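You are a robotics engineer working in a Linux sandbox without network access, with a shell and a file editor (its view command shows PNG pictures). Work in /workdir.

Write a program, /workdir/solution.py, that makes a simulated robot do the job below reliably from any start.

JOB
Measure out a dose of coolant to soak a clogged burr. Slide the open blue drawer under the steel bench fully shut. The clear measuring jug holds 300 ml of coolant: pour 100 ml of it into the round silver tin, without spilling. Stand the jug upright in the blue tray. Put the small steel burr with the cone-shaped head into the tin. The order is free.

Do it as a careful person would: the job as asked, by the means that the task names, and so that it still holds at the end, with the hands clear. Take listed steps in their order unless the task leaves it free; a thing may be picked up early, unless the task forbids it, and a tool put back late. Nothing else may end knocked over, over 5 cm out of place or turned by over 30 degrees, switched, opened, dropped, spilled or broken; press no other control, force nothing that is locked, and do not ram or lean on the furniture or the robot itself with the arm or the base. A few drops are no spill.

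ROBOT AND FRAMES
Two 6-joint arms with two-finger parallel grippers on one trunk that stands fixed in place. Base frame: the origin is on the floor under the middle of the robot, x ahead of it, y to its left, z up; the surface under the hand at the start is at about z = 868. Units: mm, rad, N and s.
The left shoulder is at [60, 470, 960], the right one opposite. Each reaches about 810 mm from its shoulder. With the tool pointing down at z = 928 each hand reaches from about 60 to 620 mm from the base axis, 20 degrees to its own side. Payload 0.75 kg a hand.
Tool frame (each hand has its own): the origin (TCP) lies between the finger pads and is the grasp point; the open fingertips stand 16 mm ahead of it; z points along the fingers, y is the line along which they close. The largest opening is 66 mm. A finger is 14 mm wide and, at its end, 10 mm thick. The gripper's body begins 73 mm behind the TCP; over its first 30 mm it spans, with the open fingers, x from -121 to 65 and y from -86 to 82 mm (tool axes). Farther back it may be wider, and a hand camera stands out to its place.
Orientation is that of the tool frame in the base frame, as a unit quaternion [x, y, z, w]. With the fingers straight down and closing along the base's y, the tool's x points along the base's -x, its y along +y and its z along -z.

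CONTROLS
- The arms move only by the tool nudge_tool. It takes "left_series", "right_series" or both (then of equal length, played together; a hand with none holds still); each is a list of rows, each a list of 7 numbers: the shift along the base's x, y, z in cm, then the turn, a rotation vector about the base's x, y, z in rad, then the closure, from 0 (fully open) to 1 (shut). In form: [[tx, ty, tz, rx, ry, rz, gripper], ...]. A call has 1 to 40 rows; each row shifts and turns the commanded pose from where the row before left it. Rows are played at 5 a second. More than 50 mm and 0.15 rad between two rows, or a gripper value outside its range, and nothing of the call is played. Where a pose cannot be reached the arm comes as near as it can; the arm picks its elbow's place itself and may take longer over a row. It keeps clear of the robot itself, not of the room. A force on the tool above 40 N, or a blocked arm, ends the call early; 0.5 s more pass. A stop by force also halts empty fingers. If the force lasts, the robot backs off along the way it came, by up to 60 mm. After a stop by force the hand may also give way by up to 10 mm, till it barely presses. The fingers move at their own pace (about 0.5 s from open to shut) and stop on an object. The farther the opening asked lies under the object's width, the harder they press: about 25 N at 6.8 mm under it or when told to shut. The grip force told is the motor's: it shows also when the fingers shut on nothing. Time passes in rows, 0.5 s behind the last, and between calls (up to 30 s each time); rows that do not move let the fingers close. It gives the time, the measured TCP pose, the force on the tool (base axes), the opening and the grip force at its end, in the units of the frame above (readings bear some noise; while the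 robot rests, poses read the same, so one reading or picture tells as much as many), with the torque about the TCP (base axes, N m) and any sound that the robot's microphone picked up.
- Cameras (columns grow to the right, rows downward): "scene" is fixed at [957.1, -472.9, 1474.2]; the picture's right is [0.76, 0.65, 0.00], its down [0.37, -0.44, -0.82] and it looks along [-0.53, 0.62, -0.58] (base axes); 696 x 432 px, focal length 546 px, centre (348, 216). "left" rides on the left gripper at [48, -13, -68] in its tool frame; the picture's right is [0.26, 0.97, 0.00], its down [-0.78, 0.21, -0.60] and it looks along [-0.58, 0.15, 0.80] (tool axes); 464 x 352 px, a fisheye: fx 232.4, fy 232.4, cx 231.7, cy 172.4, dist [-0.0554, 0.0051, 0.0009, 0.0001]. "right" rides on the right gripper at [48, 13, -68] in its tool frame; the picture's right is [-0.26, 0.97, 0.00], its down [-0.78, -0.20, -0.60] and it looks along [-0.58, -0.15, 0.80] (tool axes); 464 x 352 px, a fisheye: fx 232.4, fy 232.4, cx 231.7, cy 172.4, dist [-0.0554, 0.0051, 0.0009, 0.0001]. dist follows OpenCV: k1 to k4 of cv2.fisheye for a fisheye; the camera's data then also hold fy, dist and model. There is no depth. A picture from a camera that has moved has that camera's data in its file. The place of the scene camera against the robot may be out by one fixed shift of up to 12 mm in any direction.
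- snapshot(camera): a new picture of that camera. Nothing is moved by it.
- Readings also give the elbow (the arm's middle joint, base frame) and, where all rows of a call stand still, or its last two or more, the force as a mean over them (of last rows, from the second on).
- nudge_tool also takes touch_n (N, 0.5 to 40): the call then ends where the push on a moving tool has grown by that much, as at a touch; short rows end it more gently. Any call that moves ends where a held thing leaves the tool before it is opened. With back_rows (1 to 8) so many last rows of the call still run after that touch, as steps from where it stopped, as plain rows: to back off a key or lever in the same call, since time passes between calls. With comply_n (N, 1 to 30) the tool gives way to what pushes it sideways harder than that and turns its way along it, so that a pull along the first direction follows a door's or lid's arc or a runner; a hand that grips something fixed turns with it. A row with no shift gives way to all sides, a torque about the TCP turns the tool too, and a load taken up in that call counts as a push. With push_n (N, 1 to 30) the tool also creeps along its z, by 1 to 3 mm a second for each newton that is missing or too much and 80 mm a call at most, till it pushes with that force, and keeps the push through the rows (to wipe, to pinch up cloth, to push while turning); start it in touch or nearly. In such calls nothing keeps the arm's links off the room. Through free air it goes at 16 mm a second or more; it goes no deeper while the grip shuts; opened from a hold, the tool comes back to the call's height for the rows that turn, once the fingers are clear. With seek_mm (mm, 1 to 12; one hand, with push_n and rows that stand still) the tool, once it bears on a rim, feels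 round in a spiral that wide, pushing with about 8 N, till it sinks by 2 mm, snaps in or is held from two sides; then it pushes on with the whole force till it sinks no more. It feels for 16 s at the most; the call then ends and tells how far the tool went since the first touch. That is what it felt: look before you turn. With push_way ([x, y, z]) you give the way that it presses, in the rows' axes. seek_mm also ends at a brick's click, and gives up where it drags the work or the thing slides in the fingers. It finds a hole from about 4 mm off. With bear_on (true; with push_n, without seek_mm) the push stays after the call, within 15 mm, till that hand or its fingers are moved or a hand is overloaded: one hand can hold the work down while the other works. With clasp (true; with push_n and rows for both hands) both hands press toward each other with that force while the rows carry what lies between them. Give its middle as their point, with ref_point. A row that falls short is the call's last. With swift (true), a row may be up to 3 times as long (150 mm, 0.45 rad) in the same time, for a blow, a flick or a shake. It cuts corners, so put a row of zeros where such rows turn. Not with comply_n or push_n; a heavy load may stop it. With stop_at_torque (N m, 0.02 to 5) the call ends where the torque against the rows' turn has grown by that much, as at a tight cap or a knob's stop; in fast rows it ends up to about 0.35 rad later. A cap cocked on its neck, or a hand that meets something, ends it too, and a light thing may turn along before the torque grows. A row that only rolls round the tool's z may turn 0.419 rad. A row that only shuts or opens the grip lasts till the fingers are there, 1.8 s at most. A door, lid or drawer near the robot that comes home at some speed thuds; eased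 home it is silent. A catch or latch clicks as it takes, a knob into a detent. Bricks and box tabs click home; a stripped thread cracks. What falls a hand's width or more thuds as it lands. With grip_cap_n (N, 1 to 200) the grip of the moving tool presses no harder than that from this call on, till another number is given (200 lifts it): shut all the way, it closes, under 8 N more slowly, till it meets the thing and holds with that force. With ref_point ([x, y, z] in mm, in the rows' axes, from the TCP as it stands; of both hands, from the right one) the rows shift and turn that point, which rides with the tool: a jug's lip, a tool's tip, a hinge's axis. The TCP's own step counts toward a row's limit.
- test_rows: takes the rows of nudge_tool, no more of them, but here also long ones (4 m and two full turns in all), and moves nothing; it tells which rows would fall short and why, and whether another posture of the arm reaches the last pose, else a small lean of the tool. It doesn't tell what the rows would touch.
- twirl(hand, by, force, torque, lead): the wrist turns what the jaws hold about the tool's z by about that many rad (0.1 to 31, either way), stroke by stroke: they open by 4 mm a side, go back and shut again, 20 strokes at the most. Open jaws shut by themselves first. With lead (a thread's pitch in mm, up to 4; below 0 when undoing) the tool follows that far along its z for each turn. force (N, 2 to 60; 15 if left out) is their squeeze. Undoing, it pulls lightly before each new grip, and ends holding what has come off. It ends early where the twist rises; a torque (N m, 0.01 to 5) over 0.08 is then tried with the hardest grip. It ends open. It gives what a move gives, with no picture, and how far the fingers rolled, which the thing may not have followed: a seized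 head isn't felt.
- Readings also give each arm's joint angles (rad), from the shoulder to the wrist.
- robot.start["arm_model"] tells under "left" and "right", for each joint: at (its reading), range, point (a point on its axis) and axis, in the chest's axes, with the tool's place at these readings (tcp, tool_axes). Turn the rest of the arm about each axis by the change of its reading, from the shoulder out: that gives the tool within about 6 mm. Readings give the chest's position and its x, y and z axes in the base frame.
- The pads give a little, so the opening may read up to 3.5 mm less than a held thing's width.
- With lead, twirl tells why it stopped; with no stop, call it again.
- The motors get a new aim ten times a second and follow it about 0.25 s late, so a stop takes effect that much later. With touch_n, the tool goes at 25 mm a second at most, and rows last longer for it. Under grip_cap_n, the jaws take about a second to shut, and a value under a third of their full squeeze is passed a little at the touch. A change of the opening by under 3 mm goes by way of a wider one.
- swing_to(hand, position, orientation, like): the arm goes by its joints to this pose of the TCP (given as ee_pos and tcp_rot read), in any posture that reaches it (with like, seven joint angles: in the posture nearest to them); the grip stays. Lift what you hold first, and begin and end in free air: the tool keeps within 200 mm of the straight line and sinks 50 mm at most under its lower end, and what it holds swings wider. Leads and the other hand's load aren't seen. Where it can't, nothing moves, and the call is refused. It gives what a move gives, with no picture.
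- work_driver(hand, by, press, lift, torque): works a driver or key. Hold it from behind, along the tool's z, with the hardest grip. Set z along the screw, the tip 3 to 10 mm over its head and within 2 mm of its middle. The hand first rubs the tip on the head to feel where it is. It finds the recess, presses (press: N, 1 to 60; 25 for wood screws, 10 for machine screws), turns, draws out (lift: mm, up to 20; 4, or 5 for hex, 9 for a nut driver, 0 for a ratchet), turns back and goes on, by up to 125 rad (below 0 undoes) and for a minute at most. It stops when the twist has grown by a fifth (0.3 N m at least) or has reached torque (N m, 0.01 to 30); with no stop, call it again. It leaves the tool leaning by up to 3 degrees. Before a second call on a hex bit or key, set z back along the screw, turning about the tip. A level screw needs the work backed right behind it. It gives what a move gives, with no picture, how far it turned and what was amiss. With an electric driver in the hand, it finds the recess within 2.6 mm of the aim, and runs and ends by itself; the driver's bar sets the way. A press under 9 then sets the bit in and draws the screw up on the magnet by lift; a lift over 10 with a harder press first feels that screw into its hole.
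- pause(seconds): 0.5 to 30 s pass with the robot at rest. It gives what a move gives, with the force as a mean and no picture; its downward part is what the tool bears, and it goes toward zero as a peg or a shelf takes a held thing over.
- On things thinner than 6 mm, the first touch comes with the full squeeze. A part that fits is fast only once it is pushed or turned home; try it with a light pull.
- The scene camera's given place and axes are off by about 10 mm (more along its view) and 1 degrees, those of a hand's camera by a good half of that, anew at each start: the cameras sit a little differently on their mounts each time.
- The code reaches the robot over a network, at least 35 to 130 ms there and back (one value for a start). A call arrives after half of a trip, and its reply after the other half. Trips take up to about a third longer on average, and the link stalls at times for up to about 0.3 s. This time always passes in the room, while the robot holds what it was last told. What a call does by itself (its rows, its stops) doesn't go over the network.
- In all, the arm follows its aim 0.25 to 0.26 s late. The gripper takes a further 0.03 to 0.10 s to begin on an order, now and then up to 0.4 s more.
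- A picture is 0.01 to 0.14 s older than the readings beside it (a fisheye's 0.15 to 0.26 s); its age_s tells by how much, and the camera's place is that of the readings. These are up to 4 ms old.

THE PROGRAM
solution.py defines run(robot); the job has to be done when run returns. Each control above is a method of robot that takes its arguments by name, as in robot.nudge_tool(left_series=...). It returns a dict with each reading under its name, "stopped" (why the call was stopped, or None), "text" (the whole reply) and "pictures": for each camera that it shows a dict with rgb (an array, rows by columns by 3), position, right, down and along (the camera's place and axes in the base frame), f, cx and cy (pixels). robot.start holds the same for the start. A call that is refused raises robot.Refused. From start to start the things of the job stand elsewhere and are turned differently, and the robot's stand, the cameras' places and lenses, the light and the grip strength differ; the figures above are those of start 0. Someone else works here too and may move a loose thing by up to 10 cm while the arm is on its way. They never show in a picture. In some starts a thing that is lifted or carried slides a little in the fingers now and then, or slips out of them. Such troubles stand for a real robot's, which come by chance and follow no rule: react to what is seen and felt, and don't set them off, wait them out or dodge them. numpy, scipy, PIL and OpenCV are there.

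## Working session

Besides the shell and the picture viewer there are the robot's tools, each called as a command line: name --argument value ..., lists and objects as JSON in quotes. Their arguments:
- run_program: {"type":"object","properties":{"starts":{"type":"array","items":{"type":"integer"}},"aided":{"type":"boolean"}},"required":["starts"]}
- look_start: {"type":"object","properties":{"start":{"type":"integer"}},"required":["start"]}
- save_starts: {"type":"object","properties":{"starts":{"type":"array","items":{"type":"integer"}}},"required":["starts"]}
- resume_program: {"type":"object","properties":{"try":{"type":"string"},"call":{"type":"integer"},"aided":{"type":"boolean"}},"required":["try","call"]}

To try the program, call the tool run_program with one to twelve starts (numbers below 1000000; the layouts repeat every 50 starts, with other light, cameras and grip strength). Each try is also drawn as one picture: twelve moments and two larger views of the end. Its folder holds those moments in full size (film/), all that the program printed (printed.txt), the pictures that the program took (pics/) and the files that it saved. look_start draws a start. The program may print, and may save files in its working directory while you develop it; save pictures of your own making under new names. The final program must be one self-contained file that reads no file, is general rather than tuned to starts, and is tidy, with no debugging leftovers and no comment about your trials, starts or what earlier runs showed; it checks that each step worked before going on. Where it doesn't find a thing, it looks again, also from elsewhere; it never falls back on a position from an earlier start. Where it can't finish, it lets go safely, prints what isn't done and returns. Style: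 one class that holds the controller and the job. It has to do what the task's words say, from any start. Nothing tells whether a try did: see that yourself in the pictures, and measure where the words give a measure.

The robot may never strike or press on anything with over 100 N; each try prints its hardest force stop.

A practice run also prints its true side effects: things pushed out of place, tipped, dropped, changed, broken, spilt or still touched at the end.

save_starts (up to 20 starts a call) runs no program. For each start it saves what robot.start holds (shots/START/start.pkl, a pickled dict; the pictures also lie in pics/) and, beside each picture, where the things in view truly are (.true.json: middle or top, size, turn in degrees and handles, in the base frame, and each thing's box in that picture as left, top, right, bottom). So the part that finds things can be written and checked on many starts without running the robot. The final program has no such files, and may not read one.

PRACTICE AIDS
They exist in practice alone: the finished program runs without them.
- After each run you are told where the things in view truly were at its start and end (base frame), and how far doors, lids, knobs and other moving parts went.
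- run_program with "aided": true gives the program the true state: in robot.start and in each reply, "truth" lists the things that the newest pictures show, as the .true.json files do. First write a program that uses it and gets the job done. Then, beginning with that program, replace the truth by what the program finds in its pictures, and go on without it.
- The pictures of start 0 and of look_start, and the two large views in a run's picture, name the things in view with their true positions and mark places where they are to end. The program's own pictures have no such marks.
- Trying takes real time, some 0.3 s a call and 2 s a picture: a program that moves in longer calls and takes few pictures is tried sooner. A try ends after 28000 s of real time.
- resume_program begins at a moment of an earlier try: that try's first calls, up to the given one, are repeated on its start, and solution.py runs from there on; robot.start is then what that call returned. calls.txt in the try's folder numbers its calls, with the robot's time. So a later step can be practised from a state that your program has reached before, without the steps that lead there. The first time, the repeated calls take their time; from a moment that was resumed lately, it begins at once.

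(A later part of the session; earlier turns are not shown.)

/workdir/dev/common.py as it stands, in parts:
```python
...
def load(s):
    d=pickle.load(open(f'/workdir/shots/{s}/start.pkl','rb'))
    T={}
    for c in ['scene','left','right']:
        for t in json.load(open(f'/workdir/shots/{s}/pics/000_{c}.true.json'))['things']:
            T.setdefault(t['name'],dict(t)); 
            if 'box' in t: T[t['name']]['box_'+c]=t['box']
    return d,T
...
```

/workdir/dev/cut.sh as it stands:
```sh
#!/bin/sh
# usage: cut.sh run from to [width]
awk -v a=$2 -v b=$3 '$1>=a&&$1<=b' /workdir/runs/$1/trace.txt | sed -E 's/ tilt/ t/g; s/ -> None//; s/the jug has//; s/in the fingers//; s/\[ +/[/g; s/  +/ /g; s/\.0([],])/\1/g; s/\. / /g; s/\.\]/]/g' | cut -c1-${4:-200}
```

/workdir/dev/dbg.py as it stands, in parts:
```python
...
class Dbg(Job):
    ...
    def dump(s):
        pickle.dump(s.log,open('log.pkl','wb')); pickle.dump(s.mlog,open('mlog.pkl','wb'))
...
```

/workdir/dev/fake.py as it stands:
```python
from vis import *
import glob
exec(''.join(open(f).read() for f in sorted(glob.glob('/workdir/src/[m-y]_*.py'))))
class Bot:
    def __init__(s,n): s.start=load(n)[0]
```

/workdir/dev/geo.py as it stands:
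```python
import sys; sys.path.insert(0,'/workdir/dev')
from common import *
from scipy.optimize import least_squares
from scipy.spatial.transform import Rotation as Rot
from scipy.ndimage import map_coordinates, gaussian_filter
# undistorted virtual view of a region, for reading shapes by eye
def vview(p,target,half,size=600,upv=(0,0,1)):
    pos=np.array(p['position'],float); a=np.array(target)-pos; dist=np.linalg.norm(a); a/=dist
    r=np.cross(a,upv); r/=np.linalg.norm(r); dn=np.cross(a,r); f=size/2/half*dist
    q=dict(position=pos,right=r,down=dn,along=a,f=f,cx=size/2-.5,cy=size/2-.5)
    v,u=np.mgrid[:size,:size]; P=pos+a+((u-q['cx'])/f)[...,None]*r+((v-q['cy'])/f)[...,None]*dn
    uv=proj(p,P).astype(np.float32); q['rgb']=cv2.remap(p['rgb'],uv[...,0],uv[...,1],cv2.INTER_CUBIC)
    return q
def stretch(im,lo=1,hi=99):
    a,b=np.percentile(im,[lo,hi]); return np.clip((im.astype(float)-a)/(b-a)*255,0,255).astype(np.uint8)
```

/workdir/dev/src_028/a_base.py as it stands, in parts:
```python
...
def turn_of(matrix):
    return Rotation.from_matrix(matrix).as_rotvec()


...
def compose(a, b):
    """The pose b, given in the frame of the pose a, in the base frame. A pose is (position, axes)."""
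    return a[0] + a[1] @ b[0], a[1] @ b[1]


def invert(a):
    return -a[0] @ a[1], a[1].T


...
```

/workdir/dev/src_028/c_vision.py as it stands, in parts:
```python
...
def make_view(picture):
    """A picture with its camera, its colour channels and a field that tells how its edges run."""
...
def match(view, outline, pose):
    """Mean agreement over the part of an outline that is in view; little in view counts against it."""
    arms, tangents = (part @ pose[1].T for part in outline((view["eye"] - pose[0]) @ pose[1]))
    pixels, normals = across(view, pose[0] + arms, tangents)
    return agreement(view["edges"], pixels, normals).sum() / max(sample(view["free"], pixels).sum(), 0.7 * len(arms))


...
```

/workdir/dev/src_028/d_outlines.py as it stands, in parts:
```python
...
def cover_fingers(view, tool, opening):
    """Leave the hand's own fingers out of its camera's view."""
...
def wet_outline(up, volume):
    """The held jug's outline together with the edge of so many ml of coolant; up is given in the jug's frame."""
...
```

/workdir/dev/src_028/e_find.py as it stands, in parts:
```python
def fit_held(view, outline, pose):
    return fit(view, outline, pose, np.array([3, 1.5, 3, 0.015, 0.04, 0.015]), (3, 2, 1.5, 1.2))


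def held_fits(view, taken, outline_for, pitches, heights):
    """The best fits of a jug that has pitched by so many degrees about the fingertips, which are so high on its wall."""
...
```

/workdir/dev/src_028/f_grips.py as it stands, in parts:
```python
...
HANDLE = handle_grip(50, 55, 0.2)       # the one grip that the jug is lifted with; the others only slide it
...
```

```bash
cd /workdir; dev/cut.sh 028_start31 300 345 250 | grep -v "spot\|< reach\|set_grip\|< move" | head -30; cd dev; timeout 500 python g5.py 22 30 31
```

```text
301 550.9 < last_look [left] -> ([453 15 881] yaw-176 t0.3) 
306 557.2 < see_hold [] -> True sc=0.65 slid d=[2.4 1.2 4.8] r=[0.1 -0.2 0.5] est [451 12 950] ([464 12 878] yaw-178 t0.5) w=21.7 b=10.9 q3=76 F=[-5.5, 13, 2] TRUE [456, 6, 952] y-179.0 t0 f880.0
306 557.2 < take_jug sc=0.65 slid d=[2.4 1.2 4.8] r=[0.1 -0.2 0.5] est [451 12 950] ([464 12 878] yaw-178 t0.5) w=21.7 b=10.9 q3=76 F=[-5.5, 13, 2] TRUE [456, 6, 952] y-179.0 t0 f880.0
306 557.2 > carry [([647 261 884] yaw111 t0.0)]
308 561.3 < see_hold [] -> False sc=0.66 slid d=[2.4 1.2 4.8] r=[0.1 -0.2 0.5] est [453 15 985] ([467 16 913] yaw-178 t0.9) w=21.7 b=10.9 q3=73 F=[0.1, 0.2, -14.2] TRUE [458, 9, 987] y-178.0 t0 f914.0
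311 574.9 < see_hold [] -> True sc=0.65 slid d=[2.3 1 6.7] r=[0.1 3.6 0.4] est [616 96 977] ([620 89 904] yaw128 t3.6) w=21.4 b=11.1 q3=81 F=[-21, 8.8, -5] TRUE [624, 92, 980] y128.0 t4 f901.0
313 577.9 < see_hold [] -> False sc=0.86 slid d=[2.3 1 6.7] r=[0.1 3.6 0.4] est [621 90 1025] ([629 80 952] yaw128 t0.2) w=21.4 b=11.1 q3=77 F=[0.4, -1.3, -13.8] TRUE [628, 86, 1027] y127.0 t1 f953.0
315 580.4 < see_hold [] -> False sc=0.85 slid d=[2.3 1 6.7] r=[0.1 3.6 0.4] est [626 121 1027] ([632 109 955] yaw119 t0.4) w=21.4 b=11.1 q3=73 F=[-23.9, 7, -7.4] TRUE [634, 118, 1029] y119.0 t0 f956.0
317 582.6 < see_hold [] -> False sc=0.77 slid d=[2.3 1 6.7] r=[0.1 3.6 0.4] est [632 159 1027] ([637 147 954] yaw116 t0.6) w=21.4 b=11.1 q3=71 F=[-24, 4.7, -7.4] TRUE [641, 157, 1029] y115.0 t1 f955.0
319 584.7 < see_hold [] -> True sc=0.63 slid d=[2.9 0.9 8.2] r=[0.2 6 0.2] est [638 196 1023] ([642 187 950] yaw114 t2.2) w=21.8 b=11.1 q3=69 F=[-25.9, 1.7, -8.6] TRUE [647, 195, 1025] y113.0 t3 f949.0
321 586.6 < see_hold [] -> True sc=0.60 slid d=[3.1 1 9.4] r=[0.2 8.2 0.2] est [641 193 1024] ([645 183 951] yaw114 t2.1) w=21.8 b=11.1 q3=70 F=[4.8, 0, 4.2] TRUE [649, 191, 1025] y114.0 t3 f949.0
323 588.4 < see_hold [] -> False sc=0.65 slid d=[3.1 1 9.4] r=[0.2 8.2 0.2] est [644 189 1027] ([649 177 955] yaw114 t0.3) w=21.8 b=11.1 q3=71 F=[0.8, -0.8, 2.9] TRUE [652, 187, 1029] y114.0 t0 f956.0
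325 590.3 < see_hold [] -> False sc=0.60 slid d=[3.1 1 9.4] r=[0.2 8.2 0.2] est [635 218 1028] ([639 205 955] yaw110 t0.6) w=21.8 b=11.0 q3=70 F=[-21, -0.2, -6.4] TRUE [644, 217, 1030] y109.0 t0 f957.0
327 592.5 < see_hold [] -> True sc=0.48 slid d=[-3 -0.1 16.9] r=[0 0 0] est [639 261 1030] ([647 239 960] yaw111 t8.5) w=21.8 b=10.9 q3=69 F=[-11.5, -0.7, -3.6] TRUE [650, 255, 1031] y110.0 t0 f958.0
329 595.3 < see_hold [] -> True sc=0.57 slid d=[3.2 1.1 9.6] r=[0.1 8.1 0.2] est [634 274 1025] ([634 272 951] yaw110 t8.2) w=21.8 b=10.8 q3=65 F=[-1, -0.9, -14.2] TRUE [643, 273, 1026] y110.0 t9 f941.0
331 597.9 < see_hold [] -> False sc=0.54 slid d=[3.2 1.1 9.6] r=[0.1 8.1 0.2] est [642 257 1027] ([647 245 955] yaw111 t0.3) w=21.8 b=10.9 q3=69 F=[4.5, 1.2, 3.5] TRUE [651, 256, 1029] y111.0 t1 f955.0
333 599.8 < see_hold [] -> True sc=0.48 slid d=[-2.5 0.4 17.5] r=[-0.5 -0.1 -0.2] est [640 277 1027] ([647 255 957] yaw112 t8.5) w=21.8 b=10.9 q3=69 F=[3.9, 0.3, -1.2] TRUE [651, 272, 1029] y111.0 t0 f956.0
335 602.6 < see_hold [] -> True sc=0.57 slid d=[3.3 1.1 9.7] r=[0.1 8.2 0.2] est [636 290 1028] ([638 288 955] yaw111 t8.3) w=21.8 b=10.8 q3=65 F=[-1, -0.7, -13.5] TRUE [645, 290, 1030] y110.0 t9 f944.0
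337 605.4 < see_hold [] -> True sc=0.47 slid d=[-2.4 0.3 16.9] r=[-0.4 0.3 0 ] est [642 278 1028] ([650 256 958] yaw112 t8.1) w=21.8 b=10.9 q3=69 F=[5.6, 1.1, 3.7] TRUE [653, 273, 1029] y111.0 t1 f956.0
337 605.4 ! carry the jug could not be carried 
337 605.4 ! stow_jug the jug could not be carried 
337 605.4 > recover []
339 607.5 > stand_down []
340 608.3 > put_jug [([650 257 880] yaw112 t0.0)]
22 L62h~ 9.4/85 ~(110,-50,168) R50h 12.0/66 >(109,-334,-83) H4 b12.1 POUR 70/4 q61 >(110,10,180) H5 b11.8 L50h 11.6/69 >(250,316,151) H7 b11.5 room61 5s/1
30 L50h~ 9.8/75 ~(110,-20,180) R50h 11.3/79 >(178,-348,-111) H8 b11.2 POUR 55/12 q60 >(110,10,180) H8 b11.2 L50h 10.9/76 >(211,399,155) H6 b10.9 room68 5s/2
31 R45r~ 9.6/65 ~(80,-79,-84) R50h 9.8/96 >(188,-324,-92) H7 b10.0 POUR 70/12 q61 >(110,10,180) H8 b11.2 L50h 10.9/76 >(297,260,110) H6 b11.1 room61 13s/10
```

```bash
cd /workdir; ls -t dev | head -30; grep -ln find_held dev/*.py; cat src/c_vision.py; sed -n 1,110p src/d_outlines.py
```

```text
i3.py
i5.py
cut.sh
src_028
e_tmp.py
i4.py
src_027
i2.py
i1.py
h4.py
h3.py
a.png
h2.py
src_026
h1.py
h0.py
g7.py
src_025
p7.py
p5.py
z1.py
g5.py
src_024
ll.py
tr.sh
dbg.py
e8.py
y4.py
g6.py
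e7.py
dev/h1.py
dev/p5.py
dev/y1.py


# ---------------------------------------------------------------- pictures

def blur(image, sigma):
    return cv2.GaussianBlur(image, (0, 0), sigma)


def make_view(picture):
    """A picture with its camera, its colour channels and a field that tells how its edges run."""
    level = np.log(blur(picture["rgb"].astype(np.float32), 0.7) + 25)
    light = level.mean(axis=2)
    green = blur(level[..., 1] - (level[..., 0] + level[..., 2]) / 2, 0.8)
    slope = sum(cv2.Scharr(c, -1, 1, 0, scale=1 / 32) ** 2 - cv2.Scharr(c, -1, 0, 1, scale=1 / 32) ** 2
                + 2j * cv2.Scharr(c, -1, 1, 0, scale=1 / 32) * cv2.Scharr(c, -1, 0, 1, scale=1 / 32)
                for c in (light, 2.5 * green))
    edges = np.dstack([slope.real, slope.imag]).astype(np.float32)
    edges /= (2 * blur(np.abs(slope).astype(np.float32), 2.0) + 0.006 ** 2)[..., None]
    free = np.ones(light.shape, np.float32)
    if picture.get("model") == "fisheye":
        row, column = np.indices(light.shape)
        free[np.hypot(column - picture["cx"], row - picture["cy"]) > 0.97 * picture["f"]] = 0
    axes = Rotation.from_matrix([picture["right"], picture["down"], picture["along"]]).as_matrix()
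    return dict(picture, eye=np.array(picture["position"], float), axes=axes, light=light, green=green,
                edges=edges, free=free)


def project(view, points):
    x, y, z = np.moveaxis((points - view["eye"]) @ view["axes"].T, -1, 0)
    if view.get("model") == "fisheye":
        r = np.hypot(x, y) + 1e-9
        angle = np.arctan2(r, z)
        scale = angle * np.polyval([*view["dist"][::-1], 1], angle ** 2) / r
    else:
        scale = 1 / np.maximum(z, 1)
    return np.stack([view["f"] * scale * x + view["cx"], view.get("fy", view["f"]) * scale * y + view["cy"]], -1)


def sample(image, pixels):
    """Values of an image at pixel positions; zero outside it."""
    row = np.clip(pixels, -99, 9999).astype(np.float32).reshape(1, -1, 2)
    parts = [cv2.remap(image, row[:, k:k + 30000], None, cv2.INTER_LINEAR) for k in range(0, row.shape[1], 30000)]
    return np.hstack(parts).reshape(pixels.shape[:-1] + image.shape[2:])


def across(view, points, tangents):
    """Pixels of an outline's points, and the directions across the outline there."""
    pixels = project(view, points)
    along = unit(project(view, points + tangents) - pixels)
    return pixels, along[..., ::-1] * [1, -1]


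def agreement(edges, pixels, normals):
    """How well the picture's edges run along an outline: about 1 on an edge, 0 off it."""
    field, (x, y) = sample(edges, pixels), np.moveaxis(normals, -1, 0)
    return field[..., 0] * (x * x - y * y) + field[..., 1] * 2 * x * y


def fit(view, outline, pose, spread, reaches=(6, 4, 3, 2, 1.5, 1.2)):
    """Pull a thing's outline onto the picture's edges; give its pose and how well it lies on them.

    outline(eye) gives points and tangents in the thing's frame; spread tells how far the pose may be
    out along and about the base axes.
    """
    position, axes = pose
    offsets = np.arange(-14, 14.1, 0.5)
    gone = np.zeros(6)
    for reach in reaches:
        arms, tangents = (part @ axes.T for part in outline((view["eye"] - position) @ axes))
        pixels, normals = across(view, position + arms, tangents)
        profile = agreement(view["edges"], pixels[:, None] + offsets[:, None] * normals[:, None], normals[:, None])
        before, here, after = profile[:, :-2], profile[:, 1:-1], profile[:, 2:]
        merit = np.where((here > before) & (here >= after), here, 0) * np.exp(-0.5 * (offsets[1:-1] / reach) ** 2)
        rows, best = np.arange(len(arms)), merit.argmax(axis=1)
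        a, b, c = before[rows, best], here[rows, best], after[rows, best]
        miss = offsets[1 + best] + 0.25 * (a - c) / np.minimum(a - 2 * b + c, -1e-6)
        strength = np.clip(merit[rows, best], 0, 1)
        pull = np.stack([((project(view, position + arms + d) - pixels) * normals).sum(1) for d in np.eye(3)], 1)
        jacobian, step = np.hstack([pull, np.cross(arms, pull)]), np.zeros(6)
        for tolerance in (reach, reach / 2, reach / 3):
            weight = 0.3 * strength / (1 + ((miss - jacobian @ step) / tolerance) ** 2)
            step = np.linalg.solve(jacobian.T * weight @ jacobian + np.diag(spread ** -2.0),
                                   jacobian.T @ (weight * miss) - gone / spread ** 2)
        position, axes, gone = position + step[:3], turn(step[3:]) @ axes, gone + step
    return (position, axes), match(view, outline, (position, axes))


def match(view, outline, pose):
    """Mean agreement over the part of an outline that is in view; little in view counts against it."""
    arms, tangents = (part @ pose[1].T for part in outline((view["eye"] - pose[0]) @ pose[1]))
    pixels, normals = across(view, pose[0] + arms, tangents)
    return agreement(view["edges"], pixels, normals).sum() / max(sample(view["free"], pixels).sum(), 0.7 * len(arms))


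def arc(radius, z, start=0.0, end=2 * np.pi, count=48):
    a = start + (end - start) * (np.arange(count) + 0.5) / count
    return (np.stack([radius * np.cos(a), radius * np.sin(a), np.full(count, z)], 1),
            np.stack([-np.sin(a), np.cos(a), 0 * a], 1))


def line(a, b, count):
    a, b = np.array(a, float), np.array(b, float)
    return a + np.outer((np.arange(count) + 0.5) / count, b - a), np.tile(unit(b - a), (count, 1))


def joined(parts):
    return np.vstack([p[0] for p in parts]), np.vstack([p[1] for p in parts])


# ---------------------------------------------------------------- outlines of the things

def finger_outline(eye=None):
    """Edges of the open fingers that the hand's camera sees, in the tool frame."""
    return joined([part for s in (1, -1) for part in (
        line([-1.2, 32.5 * s, 16], [-17.3, 36.8 * s, -29], 16), line([-1.2, 32.5 * s, 16], [8.4, 32.5 * s, 16], 6),
        line([8.4, 34.5 * s, 16], [14.6, 46.9 * s, -14], 16))])


def flanks(eye, foot, top, height, count):
    """The two sides and the near edge of the foot of a round vessel, where the eye sees them."""
    facing = bearing(eye)
    cosine = (foot + (top - foot) * eye[2] / height) / np.hypot(eye[0], eye[1])
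    if cosine > 0.97:
        return []
    half = np.arccos(cosine)
    sides = [line(foot * heading(a), top * heading(a) + height * UP, count) for a in (facing - half, facing + half)]
    return sides + [arc(foot, 0, facing - half, facing + half, 14)]


def mount_error(view, tool):
    """How far a hand's camera sits from its given place, told by where it sees the open fingers."""
    points, tangents = (part @ tool[1].T for part in finger_outline())
    shifts = np.mgrid[-16:17:2, -16:17:2, -33:34:3].reshape(3, -1).T @ view["axes"]
    score = agreement(blur(view["edges"], 1.5), *across(view, tool[0] + shifts[:, None] + points, tangents)).mean(1)
    fits = [fit(view, finger_outline, shifted(tool, shift), np.array([8, 8, 8, 0.01, 0.01, 0.01]), (4, 3, 2, 1.5, 1.2))
            for shift in peaks(shifts, score, 5, 6)]
    seen, score = max(fits, key=lambda pair: pair[1] - np.linalg.norm(pair[0][0] - tool[0]) / 200)
    return view["axes"] @ (tool[0] - seen[0]), score


def cover_fingers(view, tool, opening):
    """Leave the hand's own fingers out of its camera's view."""
    for s in (1, -1):
        corners = np.array([[-2.5, -1, 18], [10, -1, 18], [10, 4, 18], [17, 17, -14], [22, 42, -42], [8, 70, -66],
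                            [-60, 40, -90], [-34, 6, -66]]) * [1, s, 1] + [0, s * opening / 2, 0]
        border = joined([line(a, b, 12) for a, b in zip(corners, np.roll(corners, -1, 0))])[0]
        cv2.fillPoly(view["free"], [project(view, tool[0] + border @ tool[1].T).round().astype(np.int32)], 0)
    view["edges"] *= view["free"][..., None]


def tin_outline(eye):
    return joined([arc(42, 49), *flanks(eye, 42.3, 42.3, 49, 8)])


def bore(level):
    return 46.8 + 0.089 * level


def level_of(volume):
    """How high so many ml stand in the upright jug."""
    return (np.cbrt(bore(2.3) ** 3 + 3000 * 0.089 * volume / np.pi) - bore(0)) / 0.089


def jug_body(eye, level):
    """What shows of the jug however it is turned; level is the height of the coolant in it."""
    return joined([arc(bore(level), level), arc(59.1, 144, count=40), *flanks(eye, 47.2, 60.3, 144, 18)])


def handle_bar(eye):
    """The middle line of the handle, a bent bar of oval section at the jug's +x, its way, and its half width as seen."""
    knots = np.array([[68, 132], [80, 131.5], [90, 128], [95.8, 116], [95.6, 96], [94.7, 77], [94.2, 57], [93.2, 38]])
    r, z = (np.interp(np.arange(0, 7, 0.33), np.arange(8), column) for column in knots.T)
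    middle = np.stack([r, 0 * r, z], 1)
    along = unit(np.gradient(middle, axis=0))
    side, face = unit(np.cross(along, eye - middle)), np.cross(along, [0, 1, 0])
    a, b = 5.6 * (side * face).sum(1), 11.5 * side[:, 1]
    return middle, along, (5.6 * a[:, None] * face + 11.5 * np.outer(b, [0, 1, 0])) / np.hypot(a, b)[:, None]


def jug_handle(eye):
    """The handle and the spout opposite."""
    middle, along, half = handle_bar(eye)
    angle = np.linspace(-0.5, 0.5, 14)
    radius = -59.1 - 10.3 * np.exp(-0.5 * (angle / 0.23) ** 2)
    spout = np.stack([radius * np.cos(angle), radius * np.sin(angle), np.full(14, 144.5)], 1)
    return joined([(middle + half, along), (middle - half, along), (spout, unit(np.gradient(spout, axis=0)))])


def held_outline(eye):
    """What the camera of the hand that holds the handle sees of the jug: its foot, its floor and the handle's end."""
    facing, half = bearing(eye), np.arccos(49.2 / np.hypot(eye[0], eye[1]))
    middle, size = np.array([91.8, 0, 40.7]), np.array([5.4, 11.6, 12.7])
    sight = (eye - middle) / size
    side, angle = unit(np.cross(sight, UP)), np.linspace(0, np.pi, 30)[:, None]
    around = np.cos(angle) * side + np.sin(angle) * np.cross(unit(sight), side)
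    end = middle + size * (sight / (sight @ sight) + np.sqrt(1 - 1 / (sight @ sight)) * around)
    return joined([*(arc(r, z, facing - half, facing + half, 30) for r, z in ((49.2, 0), (47.7, 3.6))),
                   *flanks(eye, 49.2, 53.9, 70, 12)[:2], (end, unit(np.gradient(end, axis=0))),
                   *(line(point, point + [1.9, 0, 26], 10) for point in end[[0, -1]])])


def wet_outline(up, volume):
    """The held jug's outline together with the edge of so many ml of coolant; up is given in the jug's frame."""
    cells = np.mgrid[-58:59:4, -58:59:4, 4:144:4].reshape(3, -1).T
    cells = cells[np.hypot(cells[:, 0], cells[:, 1]) < bore(cells[:, 2])]
    level, out = np.sort(cells @ up)[int(volume * 1000 / 4 ** 3)], arc(1, 0, count=60)[0]
    z = (level - bore(0) * out @ up) / (up[2] + 0.089 * out @ up)
    points = bore(z)[:, None] * out + np.outer(z, UP)
    return lambda eye: joined([held_outline(eye), (points[z > 3], unit(np.gradient(points, axis=0))[z > 3])])


def jug_outline(eye, level):
    points, tangents = jug_body(eye, level)
    plain = (points[:, 2] < 110) | (points[:, 0] > -50)
    return joined([(points[plain], tangents[plain]), jug_handle(eye)])
```

```bash
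cd /workdir/dev; cat h1.py; cat vis.py fake.py | head -40; nproc
```

```text
from vis import *
from multiprocessing import Pool
import time
cv2.setNumThreads(1)
S=pickle.load(open('/tmp/held.pkl','rb'))
def view_of(s):
    v=make_view(s['pic']); v.update(eye=s['cam'][0],axes=s['cam'][1].T); cover_fingers(v,(np.zeros(3),np.eye(3)),s['width']); return v
def errs(s,seen):
    j=compose(s['tool'],seen); c=compose(j,(np.array([13,0,72.5]),np.eye(3)))[0]
    return np.r_[c-s['T']['centre'],np.degrees(np.arccos(np.clip(j[1][2,2],-1,1)))-s['T']['tilt']]
def one(k):
    s=S[k]; v=view_of(s)
    try: seen,sc=find_held(v,HANDLE.held,s['last'],s['tool'][1][2],s['vol'])
    except TypeError: seen,sc=find_held(v,HANDLE.held,s['last'])
    return np.r_[k,sc,errs(s,seen),invert(seen)[0]-invert(HANDLE.held)[0]],seen
if __name__=='__main__':
    step=int(sys.argv[2]) if len(sys.argv)>2 else 1
    ks=[k for k,s in enumerate(S) if k%step==0 or (s['run']=='026_start10' and 140<s['n']<235)]
    t=time.time()
    with Pool(2) as p: R=p.map(one,ks)
    pickle.dump(R,open('/tmp/%s.pkl'%sys.argv[1],'wb')); A=np.array([r[0] for r in R])
    runs=np.array([S[int(k)]['run'] for k in A[:,0]])
    print(len(A),'%.2fs each'%((time.time()-t)*2/len(A)),'score pct',np.percentile(A[:,1],[0,1,5,50]).round(2).tolist(),'|dz| pct',np.percentile(abs(A[:,4]),[50,90,99]),'|dtilt|',np.percentile(abs(A[:,5]),[50,90,99]))
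    for a in A[(abs(A[:,4])>11)|(abs(A[:,5])>5)|(A[:,1]<0.36)|(a0:=(A[:,8]>20))][:45]:
        s=S[int(a[0])]; print(int(a[0]),s['run'],s['n'],s['tag'],'sc%.2f'%a[1],'err',a[2:6],'slid',a[6:],'t',s['T']['tilt'])
import sys; sys.path.insert(0,'/workdir/dev')
from geo import *
import os
for f in ['a_base','b_shapes','c_vision','d_outlines','e_find','f_grips']:
    if os.path.exists(f'/workdir/src/{f}.py'): exec(open(f'/workdir/src/{f}.py').read())
np.set_printoptions(precision=1,suppress=True,linewidth=200)
def show(view,outline,pose,half=110,size=330,centre=None,col=(255,0,0),txt=''):
    P,T=outline((view['eye']-pose[0])@pose[1]); P=pose[0]+P@pose[1].T
    p=dict(view); p['position']=view['eye']; p['right'],p['down'],p['along']=view['axes']
    v=vview(p,P.mean(0) if centre is None else centre,half,size); im=np.ascontiguousarray(v['rgb'])
    draw(im,proj(v,P),1,col,True); cv2.putText(im,txt,(3,14),0,0.45,(255,255,0),1,cv2.LINE_AA); return im
def tool_of(read,h): return np.array(read[h+'_ee_pos'],float),Rotation.from_quat(read[h+'_tcp_rot']).as_matrix()
def hand_view(pic,read,h,err):
    v=make_view(pic); v['eye']=v['eye']+err@v['axes']; cover_fingers(v,tool_of(read,h),read[h+'_grip_width']); return v
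_ME={}
def mount(s,h):
    fn='/workdir/dev/mounts.pkl'
    if not _ME and os.path.exists(fn): _ME.update(pickle.load(open(fn,'rb')))
    if (s,h) not in _ME:
        d,T=load(s); _ME[s,h]=mount_error(make_view(d['pictures'][h]),tool_of(d,h))[0]; pickle.dump(_ME,open(fn,'wb'))
    return _ME[s,h]
def start_view(s,c):
    d,T=load(s)
    return (make_view(d['pictures'][c]) if c=='scene' else hand_view(d['pictures'][c],d,c,mount(s,c))),T
def true_jug(T):
    j=T['measuring jug']; y=rad(j['yaw']); c=np.array(j['centre'],float)-13*heading(y); c[2]=j['foot_top_z'][0]; return c,about_z(y)
def true_tin(T): return np.array(T['offcut tin']['centre'],float)-25*UP,np.eye(3)
def seek(v,outline,pose,span=60,step=4):
    P,Tn=(p@pose[1].T for p in outline((v['eye']-pose[0])@pose[1])); g=np.mgrid[-span:span+1:step,-span:span+1:step,0:1].reshape(3,-1).T
    sc=agreement(blur(v['edges'],1.5),*across(v,pose[0]+g[:,None]+P,Tn)).mean(1); return pose[0]+g[sc.argmax()],pose[1]
from vis import *
import glob
exec(''.join(open(f).read() for f in sorted(glob.glob('/workdir/src/[m-y]_*.py'))))
class Bot:
    def __init__(s,n): s.start=load(n)[0]
2
```

```bash
cd /workdir/dev; cat h0.py; ls /tmp/held.pkl; df -h /workdir | tail -1; du -sh /workdir/runs
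```

```text
from vis import *
import glob,re
out=[]
for r in sorted(glob.glob('/workdir/runs/02[3-6]_*')):
    try: L=pickle.load(open(r+'/log.pkl','rb')); M=pickle.load(open(r+'/mlog.pkl','rb'))
    except Exception as e: print(r,e); continue
    k=0
    for e in L:
        H=e.get('hold')
        if not H or H[0]!=e['cam'] or np.linalg.norm(H[2][0]-HANDLE.held[0])>1e-3 or e['mount'][H[0]] is None: continue
        h=H[0]; ms=[m for m in M if m['hand']==h and m['n']<=e['n']]
        if not ms or not ms[-1]['load'][1] and e['tag']!='take_jug': continue
        rd=tool_of(e['read'],h); v=make_view(e['pic']); cam=compose(invert(rd),(v['eye'],v['axes'].T))
        w=max([m['load'][1] for m in ms[-1:]]+[0]) or (3. if any(x['tag']=='instalments' and x['n']<e['n'] for x in L) else 4.)
        if e['tag']=='instalments':
            g=[float(x.group(2)) for x in re.finditer(r'^ *(\d+) .*< gauge .*?-> ([\d.]+)',open(r+'/trace.txt').read(),re.M) if int(x.group(1))<=e['n']]
            w=4-(g[-1] if g else 0)/100
        out.append(dict(run=r[-11:].lstrip('s/'),n=e['n'],tag=e['tag'],pic=e['pic'],cam=(cam[0]+cam[1]@e['mount'][h],cam[1]),tool=forward(h,ms[-1]['q']),last=H[1],width=e['read'][h+'_grip_width'],vol=(w-1)*100,T=e['T']['measuring jug']))
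print(len(out)); pickle.dump(out,open('/tmp/held.pkl','wb'))
/tmp/held.pkl
/dev/vda        252G  6.5G   75G   8% /
4.6G	/workdir/runs
```

```bash
cd /workdir/dev; sed -i "s/02\[3-6\]_/02[7-8]_/; s/run=r\[-11:\].lstrip('s\/')/run=r[14:]/" h0.py; python h0.py; cat > j1.py <<'E'
from vis import *
from multiprocessing import Pool
cv2.setNumThreads(1)
S=pickle.load(open('/tmp/held.pkl','rb'))
def view_of(s):
    v=make_view(s['pic']); v.update(eye=s['cam'][0],axes=s['cam'][1].T); cover_fingers(v,(np.zeros(3),np.eye(3)),s['width']); return v
def desc(s,seen):
    j=compose(s['tool'],seen); c=compose(j,(np.array([13,0,72.5]),np.eye(3)))[0]
    return np.r_[np.degrees(turn_of(seen[1].T@HANDLE.held[1]))[1],(invert(seen)[0]-invert(HANDLE.held)[0])[[0,2]],np.degrees(np.arccos(np.clip(j[1][2,2],-1,1)))-s['T']['tilt']]
def one(k):
    s=S[k]; v=view_of(s); up=s['tool'][1][2]
    wet=lambda axes: wet_outline(up@axes,s['vol'])
    C=[fit_held(v,held_outline,s['last'])]+held_fits(v,HANDLE.held,lambda _:held_outline,range(-4,31,2),[57])
    F=held_fits(v,HANDLE.held,wet,range(-4,31,4),[84,108])
    return k,[(p,sc,match(v,wet(p[1]),p),fit_held(v,wet(p[1]),p)) for p,sc in C],F
if __name__=='__main__':
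    with Pool(2) as p: R=p.map(one,range(len(S)),20)
    pickle.dump(R,open('/tmp/cands.pkl','wb'))
E
time timeout 560 python j1.py
```

```text
901
real	4m30.723s
user	7m51.776s
sys	0m55.056s
```

```bash
cd /workdir/dev; cat > j2.py <<'E'
from j1 import *
R=pickle.load(open('/tmp/cands.pkl','rb'))
bad=0
for k,C,F in R:
    s=S[k]; kept=C[0]; near=max(C[1:],key=lambda c:c[1]); ch=kept if kept[1]>near[1]-0.04 else near
    d=desc(s,ch[0]); l=desc(s,s['last'])
    if abs(d[3])>4.5 or d[0]<l[0]-2:
        bad+=1
        seen=[]; txt=''
        for c in sorted(C,key=lambda c:-c[1]):
            e=desc(s,c[0])
            if all(abs(e[0]-x)>1.5 for x in seen): seen.append(e[0]); txt+=' | p%.1f z%.0f e%.0f %.2f w%.2f/%.2f'%(e[0],e[2],e[3],c[1],c[2],c[3][1])
        print(s['run'],s['n'],s['tag'][:6],'t%d'%s['T']['tilt'],'last p%.1f z%.0f kept%.2f'%(l[0],l[2],kept[1]),txt[:150])
print(bad)
E
python j2.py
```

```text
027_start107 120 carry t2 last p3.9 z4 kept0.59  | p0.8 z4 e1 0.64 w0.51/0.58 | p4.4 z3 e-2 0.59 w0.45/0.45 | p-2.2 z5 e4 0.53 w0.51/0.56 | p8.1 z-3 e2 0.49 w0.35/0.36
027_start107 123 carry t2 last p3.9 z4 kept0.40  | p1.3 z4 e1 0.53 w0.44/0.54 | p-3.2 z4 e5 0.43 w0.36/0.37 | p7.8 z1 e2 0.40 w0.27/0.28 | p4.6 z5 e-1 0.40 w0.29/0.29
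027_start107 125 carry t3 last p3.9 z4 kept0.53  | p1.0 z3 e0 0.63 w0.55/0.69 | p6.1 z2 e-1 0.55 w0.42/0.42 | p7.8 z0 e1 0.54 w0.40/0.40 | p4.0 z1 e-3 0.49 w0.46/0.57 | p10.0 z-3 e3 0.39 w0.29/0.31
027_start17 204 carry t1 last p0.2 z4 kept0.49  | p-3.5 z7 e3 0.54 w0.49/0.59 | p0.1 z10 e0 0.51 w0.37/0.37 | p1.9 z8 e0 0.49 w0.35/0.36 | p8.4 z-0 e7 0.45 w0.32/0.32
027_start55 224 carry t1 last p0.2 z4 kept0.25  | p-2.5 z14 e2 0.50 w0.36/0.36 | p4.0 z9 e2 0.49 w0.36/0.36 | p5.6 z13 e4 0.44 w0.32/0.32 | p-0.8 z12 e1 0.43 w0.31/0.35 | p7.8 z10 e6 0.43 w0.31/0.3
027_start57 119 carry t5 last p5.0 z-4 kept0.51  | p0.2 z2 e0 0.58 w0.49/0.61 | p4.9 z-2 e-4 0.55 w0.44/0.57 | p6.5 z-3 e-4 0.45 w0.35/0.50
027_start8 123 take_j t0 last p0.0 z0 kept0.53  | p-3.2 z-2 e3 0.58 w0.52/0.52 | p3.9 z-0 e4 0.55 w0.51/0.52 | p1.0 z3 e1 0.54 w0.47/0.49 | p5.7 z-2 e6 0.51 w0.47/0.48 | p7.4 z-2 e7 0.49 w0.39/0.41
027_start8 258 carry t0 last p2.9 z-4 kept0.12  | p13.8 z12 e10 0.50 w0.39/0.40 | p11.8 z12 e8 0.48 w0.36/0.37 | p20.2 z9 e16 0.42 w0.36/0.37 | p22.1 z7 e18 0.38 w0.30/0.32 | p25.3 z7 e21 0.36 w0.2
027_start8 298 carry t1 last p2.5 z2 kept0.13  | p11.5 z10 e7 0.48 w0.33/0.33 | p7.7 z13 e3 0.41 w0.27/0.30 | p4.8 z13 e0 0.40 w0.29/0.31 | p14.0 z10 e9 0.36 w0.23/0.27 | p2.2 z2 e1 0.13 w0.12/0.1
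028_start28 239 carry t0 last p1.6 z0 kept0.56  | p8.6 z0 e6 0.62 w0.42/0.44 | p1.8 z4 e1 0.60 w0.45/0.45 | p3.9 z1 e2 0.54 w0.40/0.41 | p6.2 z2 e4 0.53 w0.37/0.38 | p10.3 z-3 e8 0.50 w0.34/0.38
028_start28 241 carry t7 last p8.4 z0 kept0.62  | p8.6 z-0 e-6 0.62 w0.41/0.41 | p5.5 z3 e-3 0.58 w0.38/0.40 | p0.6 z10 e2 0.51 w0.34/0.35 | p3.7 z1 e-1 0.51 w0.37/0.39
028_start28 243 carry t6 last p8.4 z0 kept0.62  | p8.6 z-0 e-5 0.62 w0.43/0.43 | p3.9 z1 e-0 0.52 w0.37/0.38 | p10.1 z-3 e-5 0.52 w0.36/0.38 | p1.9 z3 e1 0.51 w0.35/0.35 | p6.4 z1 e-3 0.49 w0.33/0.
028_start29 129 carry t3 last p7.5 z3 kept0.51  | p5.2 z4 e0 0.57 w0.45/0.66 | p7.0 z4 e-1 0.51 w0.36/0.60 | p9.5 z-0 e-2 0.47 w0.35/0.53 | p3.0 z5 e2 0.46 w0.55/0.56 | p12.4 z-1 e1 0.40 w0.27/0.27
028_start29 135 carry t3 last p7.5 z3 kept0.61  | p5.2 z3 e0 0.71 w0.61/0.66 | p7.3 z4 e-2 0.64 w0.45/0.46 | p11.0 z6 e-1 0.54 w0.39/0.40 | p1.6 z2 e4 0.52 w0.43/0.43
028_start29 137 carry t3 last p7.5 z3 kept0.63  | p5.1 z4 e-0 0.72 w0.60/0.73 | p9.0 z3 e-2 0.67 w0.47/0.49 | p7.0 z4 e-2 0.63 w0.47/0.65 | p11.3 z0 e0 0.46 w0.33/0.41
028_start29 139 carry t3 last p7.5 z3 kept0.64  | p5.2 z3 e-0 0.69 w0.58/0.67 | p8.0 z4 e-3 0.67 w0.48/0.51 | p1.4 z2 e4 0.53 w0.44/0.45 | p10.9 z1 e-0 0.53 w0.36/0.47
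028_start29 163 instal t50 last p7.5 z3 kept0.72  | p4.9 z2 e-1 0.75 w0.73/0.79 | p10.0 z-2 e4 0.67 w0.63/0.64 | p8.2 z-0 e2 0.65 w0.61/0.62 | p11.6 z-4 e5 0.64 w0.60/0.60 | p14.2 z-6 e8 0.57 w0.53/0
028_start29 169 instal t51 last p7.5 z3 kept0.79  | p5.2 z2 e1 0.79 w0.72/0.75 | p9.9 z-2 e5 0.68 w0.62/0.62 | p8.1 z-1 e3 0.66 w0.60/0.61 | p11.5 z-4 e6 0.65 w0.60/0.59
028_start29 175 instal t54 last p7.5 z3 kept0.80  | p5.2 z2 e-0 0.80 w0.72/0.74 | p9.9 z-2 e4 0.69 w0.64/0.64 | p8.1 z-1 e2 0.66 w0.62/0.63 | p12.6 z-4 e6 0.61 w0.57/0.62
028_start29 181 instal t56 last p7.5 z3 kept0.77  | p5.2 z2 e-0 0.77 w0.68/0.71 | p9.7 z-2 e4 0.68 w0.63/0.63 | p8.0 z-0 e2 0.67 w0.61/0.61 | p12.4 z-4 e6 0.61 w0.56/0.58
028_start29 187 instal t58 last p7.5 z3 kept0.75  | p5.2 z2 e-0 0.75 w0.68/0.70 | p9.6 z-2 e3 0.65 w0.60/0.60 | p8.1 z-1 e2 0.65 w0.59/0.59 | p11.3 z-3 e5 0.62 w0.57/0.58
028_start29 195 instal t60 last p7.5 z3 kept0.66  | p5.0 z2 e-0 0.74 w0.67/0.71 | p9.5 z-2 e4 0.67 w0.61/0.61 | p11.2 z-4 e5 0.62 w0.57/0.58
028_start29 203 instal t60 last p7.5 z3 kept0.71  | p5.0 z2 e-0 0.75 w0.69/0.72 | p9.5 z-2 e3 0.67 w0.61/0.60 | p8.0 z-1 e2 0.64 w0.59/0.60 | p11.1 z-3 e5 0.64 w0.58/0.58 | p2.0 z1 e-3 0.52 w0.47/0.4
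028_start29 215 carry t2 last p7.5 z3 kept0.52  | p5.4 z4 e-0 0.63 w0.43/0.51 | p9.3 z0 e0 0.53 w0.34/0.34 | p7.2 z3 e-1 0.52 w0.34/0.46 | p11.6 z-2 e3 0.46 w0.29/0.32 | p2.4 z7 e3 0.43 w0.34/0.57
028_start29 219 carry t2 last p7.5 z3 kept0.60  | p5.3 z4 e0 0.71 w0.48/0.60 | p7.3 z3 e-2 0.60 w0.39/0.40 | p9.9 z-1 e0 0.53 w0.35/0.35 | p2.7 z5 e3 0.52 w0.46/0.62
028_start29 221 carry t2 last p7.5 z3 kept0.56  | p5.2 z3 e0 0.66 w0.46/0.60 | p7.0 z4 e-2 0.56 w0.36/0.39 | p9.7 z4 e0 0.51 w0.33/0.33 | p1.9 z6 e3 0.49 w0.50/0.63 | p12.2 z-0 e3 0.45 w0.30/0.31
028_start30 255 carry t1 last p0.0 z0 kept0.16  | p10.0 z11 e8 0.46 w0.36/0.36 | p1.9 z10 e0 0.45 w0.34/0.35 | p5.4 z13 e4 0.43 w0.31/0.31 | p-2.2 z14 e2 0.40 w0.31/0.31 | p7.2 z10 e6 0.40 w0.28/0.
028_start30 257 carry t9 last p10.1 z11 kept0.15  | p7.6 z-6 e-6 0.28 w0.19/0.18 | p12.2 z-10 e-7 0.27 w0.23/0.24 | p5.7 z-2 e-4 0.25 w0.21/0.22 | p14.2 z-11 e-5 0.24 w0.16/0.20 | p9.7 z-8 e-8 0.23 w
028_start30 289 take_j t0 last p0.0 z0 kept0.38  | p5.7 z-9 e6 0.44 w0.34/0.34 | p4.0 z-0 e4 0.39 w0.24/0.25 | p7.8 z-4 e8 0.39 w0.24/0.24 | p9.6 z-5 e9 0.39 w0.23/0.26 | p0.1 z-0 e0 0.38 w0.29/0.36
028_start31 306 take_j t0 last p0.0 z0 kept0.48  | p-4.2 z3 e4 0.59 w0.47/0.55 | p5.2 z0 e5 0.59 w0.40/0.41 | p-0.3 z5 e0 0.58 w0.41/0.50 | p3.3 z4 e3 0.56 w0.38/0.38 | p7.4 z-2 e8 0.53 w0.35/0.35 |
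30
```

```bash
cd /workdir/dev; cat > j3.py <<'E'
from j1 import *
R=pickle.load(open('/tmp/cands.pkl','rb'))
for k,C,F in R:
    s=S[k]; kept=C[0]; near=max(C[1:],key=lambda c:c[1]); ch=kept if kept[1]>near[1]-0.04 else near
    far=max(F,key=lambda c:c[1])
    if far[1]>max(ch[1]-0.09,ch[3][1]+0.02):
        won=far[1]>max(ch[1]-0.05,ch[3][1]+0.05)
        e=desc(s,far[0]); n=desc(s,ch[0]); l=desc(s,s['last'])
        dz=lambda p: compose(compose(s['tool'],p),(np.array([13,0,72.5]),np.eye(3)))[0][2]-s['T']['centre'][2]
        print(s['run'],s['n'],s['tag'][:6],'t%d'%s['T']['tilt'],'last p%.1f z%.0f'%(l[0],l[2]),'WON' if won else '   ','far p%.1f x%.0f z%.0f e%.0f dz%.0f %.2f'%(e[0],e[1],e[2],e[3],dz(far[0]),far[1]),'near p%.1f z%.0f e%.0f dz%.0f %.2f w%.2f'%(n[0],n[2],n[3],dz(ch[0]),ch[1],ch[3][1]),'vol',round(s['vol']))
E
python j3.py
```

```text
027_start107 206 carry t12 last p8.2 z9 WON far p19.9 x3 z13 e-1 dz3 0.75 near p18.2 z9 e-3 dz9 0.54 w0.36 vol 153
027_start55 224 carry t1 last p0.2 z4 WON far p1.0 x2 z43 e-1 dz-2 0.55 near p-2.5 z14 e2 dz29 0.50 w0.36 vol 200
027_start8 258 carry t0 last p2.9 z-4     far p16.1 x6 z18 e12 dz4 0.43 near p13.8 z12 e10 dz12 0.50 w0.40 vol 194
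027_start8 260 carry t1 last p13.7 z12 WON far p12.3 x9 z45 e1 dz-7 0.41 near p14.5 z11 e-1 dz25 0.37 w0.32 vol 194
027_start8 298 carry t1 last p2.5 z2 WON far p4.4 x4 z43 e-0 dz-0 0.49 near p11.5 z10 e7 dz24 0.48 w0.33 vol 194
028_start22 121 carry t1 last p-0.4 z-0 WON far p0.0 x4 z40 e0 dz1 0.67 near p1.2 z-5 e-0 dz45 0.49 w0.45 vol 300
028_start23 178 carry t1 last p5.9 z4     far p-3.9 x-2 z16 e9 dz-4 0.44 near p6.4 z6 e-1 dz-3 0.51 w0.35 vol 195
028_start23 243 carry t0 last p6.4 z7     far p-4.6 x-5 z18 e12 dz-1 0.49 near p7.7 z7 e0 dz-0 0.56 w0.36 vol 195
028_start23 247 carry t1 last p6.4 z7     far p-4.8 x-4 z19 e10 dz-2 0.50 near p7.7 z6 e0 dz-1 0.56 w0.37 vol 195
028_start23 249 carry t1 last p6.4 z7 WON far p-0.7 x-2 z15 e6 dz-1 0.54 near p7.4 z7 e-0 dz-1 0.53 w0.35 vol 195
028_start23 251 carry t2 last p6.4 z7 WON far p-4.5 x-7 z18 e9 dz-2 0.54 near p7.6 z7 e-1 dz-2 0.54 w0.36 vol 195
028_start23 253 carry t13 last p-5.0 z19     far p-1.9 x-3 z16 e-10 dz-1 0.50 near p7.8 z7 e-0 dz-1 0.58 w0.45 vol 195
028_start23 255 carry t13 last p-5.0 z19 WON far p-5.1 x-6 z19 e-12 dz-1 0.49 near p11.9 z5 e4 dz-7 0.53 w0.37 vol 195
028_start25 558 carry t1 last p8.0 z8 WON far p3.4 x2 z14 e4 dz1 0.60 near p8.3 z8 e-1 dz2 0.64 w0.51 vol 200
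028_start25 619 carry t0 last p5.3 z4     far p0.0 x2 z14 e5 dz-3 0.48 near p5.6 z8 e1 dz-2 0.57 w0.46 vol 200
028_start30 202 carry t3 last p7.4 z4 WON far p-0.5 x-3 z17 e5 dz-1 0.56 near p10.2 z7 e-0 dz-1 0.57 w0.40 vol 199
028_start30 212 carry t1 last p9.9 z5     far p0.1 x-3 z16 e9 dz-1 0.54 near p10.1 z5 e-0 dz1 0.59 w0.50 vol 199
028_start30 214 carry t1 last p9.9 z5 WON far p0.0 x-2 z16 e9 dz0 0.55 near p10.0 z5 e-0 dz3 0.59 w0.49 vol 199
028_start30 218 carry t2 last p10.7 z7 WON far p3.9 x-2 z15 e5 dz1 0.55 near p11.6 z6 e-1 dz2 0.58 w0.49 vol 199
028_start30 220 carry t8 last p3.8 z15 WON far p3.2 x-3 z16 e-7 dz1 0.58 near p12.2 z8 e-0 dz-1 0.60 w0.45 vol 199
028_start30 255 carry t1 last p0.0 z0     far p8.5 x10 z24 e7 dz6 0.39 near p10.0 z11 e8 dz17 0.46 w0.36 vol 199
028_start30 257 carry t9 last p10.1 z11 WON far p1.3 x0 z36 e0 dz2 0.48 near p7.6 z-6 e-6 dz37 0.28 w0.18 vol 199
028_start30 307 carry t2 last p4.7 z6     far p-3.3 x-0 z17 e7 dz-2 0.47 near p7.7 z5 e1 dz-1 0.56 w0.43 vol 199
028_start30 309 carry t0 last p7.3 z5     far p-3.7 x-1 z17 e12 dz-2 0.45 near p7.8 z5 e0 dz-1 0.54 w0.34 vol 199
028_start30 311 carry t1 last p7.3 z5     far p-3.8 x-1 z17 e10 dz-2 0.47 near p7.7 z5 e-1 dz-1 0.55 w0.36 vol 199
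028_start31 325 carry t0 last p8.2 z9     far p-1.0 x-4 z18 e9 dz-2 0.52 near p8.4 z9 e0 dz-2 0.60 w0.41 vol 204
028_start31 331 carry t1 last p8.1 z10 WON far p0.2 x-3 z17 e7 dz-2 0.47 near p8.3 z9 e-1 dz-2 0.52 w0.36 vol 204
028_start31 333 carry t0 last p8.1 z10 WON far p-0.2 x-3 z17 e9 dz-1 0.48 near p8.3 z9 e0 dz-1 0.52 w0.38 vol 204
028_start31 337 carry t1 last p8.2 z10 WON far p0.4 x-3 z16 e7 dz-2 0.47 near p8.3 z9 e-1 dz-2 0.48 w0.34 vol 204
```

```bash
cd /workdir/dev; cat i5.py; timeout 300 python i5.py 2>&1 | tail -45
```

```text
from g5 import *
for n in range(40):
    j=Fake(n); d,T=load(n); b=T['cone burr']; burr=(np.array([*b['centre'][:2],880.]),about_z(np.pi))
    dist=np.linalg.norm((burr[0]-j.where['tin'][0])[:2])
    if dist>100: continue
    t=j.burr_grip(burr); z=t[1][:,2]@burr[1]
    print(n,round(dist),(j.where['tin'][0]-burr[0]).round(),'along %.0f side %.0f'%(D(np.arcsin(z[0])),D(np.arcsin(z[1]))),'room %.0f'%j.clearance('right',inverse('right',t),['bench'],24))
    if n==25:
        for along in (0,-20,20,-40,40):
            row=[]
            for side in (0,-12,12,-24,24):
                rr=[]
                for roll in (0,np.pi):
                    axes = burr[1] @ turn([rad(side), 0, 0]) @ tool_axes(0, rad(along), roll)
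                    tool = burr[0] - 7 * burr[1][:, 0] - axes @ [3.5, 0, 16], axes
                    path = [inverse("right", shifted(tool, by)) for by in (-10 * UP, 0 * UP, -90 * axes[:, 2])]
                    rr.append('%3.0f'%min(j.clearance("right", q, ["bench"], 24) for q in path[1:]) if min(map(leeway,path))>0.05 else '  -')
                row.append('/'.join(rr))
            print('   ',along,row)
1 99 [-50.  86.   0.] along 0 side 0 room 21
3 91 [39. 82.  0.] along -20 side 0 room 15
4 87 [56. 66.  0.] along -20 side 0 room 16
5 93 [-46.  81.   0.] along 0 side 0 room 15
7 79 [29. 74.  0.] along -20 side -11 room 10
8 83 [26. 79.  0.] along -20 side -11 room 13
11 88 [32. 82.  0.] along -20 side 0 room 10
13 87 [42. 76.  0.] along -20 side 0 room 12
20 84 [35. 76.  0.] along -20 side 0 room 8
22 89 [-23.  86.   0.] along 0 side 0 room 9
24 80 [ 7. 80.  0.] along -20 side -11 room 7
25 70 [ 2. 70.  0.] along 0 side -24 room 7
    0 ['-14/-14', '  -/ -4', '-23/-23', '  -/  7', '-30/  -']
    -20 ['-13/-13', ' -3/ -4', '-21/-21', '  -/  6', '-28/-28']
    20 ['  -/  -', '  -/  -', '  -/  -', '  -/  -', '  -/  -']
    -40 [' -8/ -8', '  -/  -', '-14/-14', '  -/  -', '-20/-20']
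    40 ['  -/  -', '  -/  -', '  -/  -', '  -/  -', '  -/  -']
26 93 [24. 90.  0.] along -20 side 0 room 13
27 96 [96.  9.  0.] along 0 side 0 room 23
33 91 [-21.  89.   0.] along 0 side 0 room 10
34 94 [-16.  93.   0.] along 0 side 0 room 13
36 92 [ 6. 92.  0.] along -20 side 0 room 9
38 97 [97.  2.  0.] along 0 side 0 room 25
```

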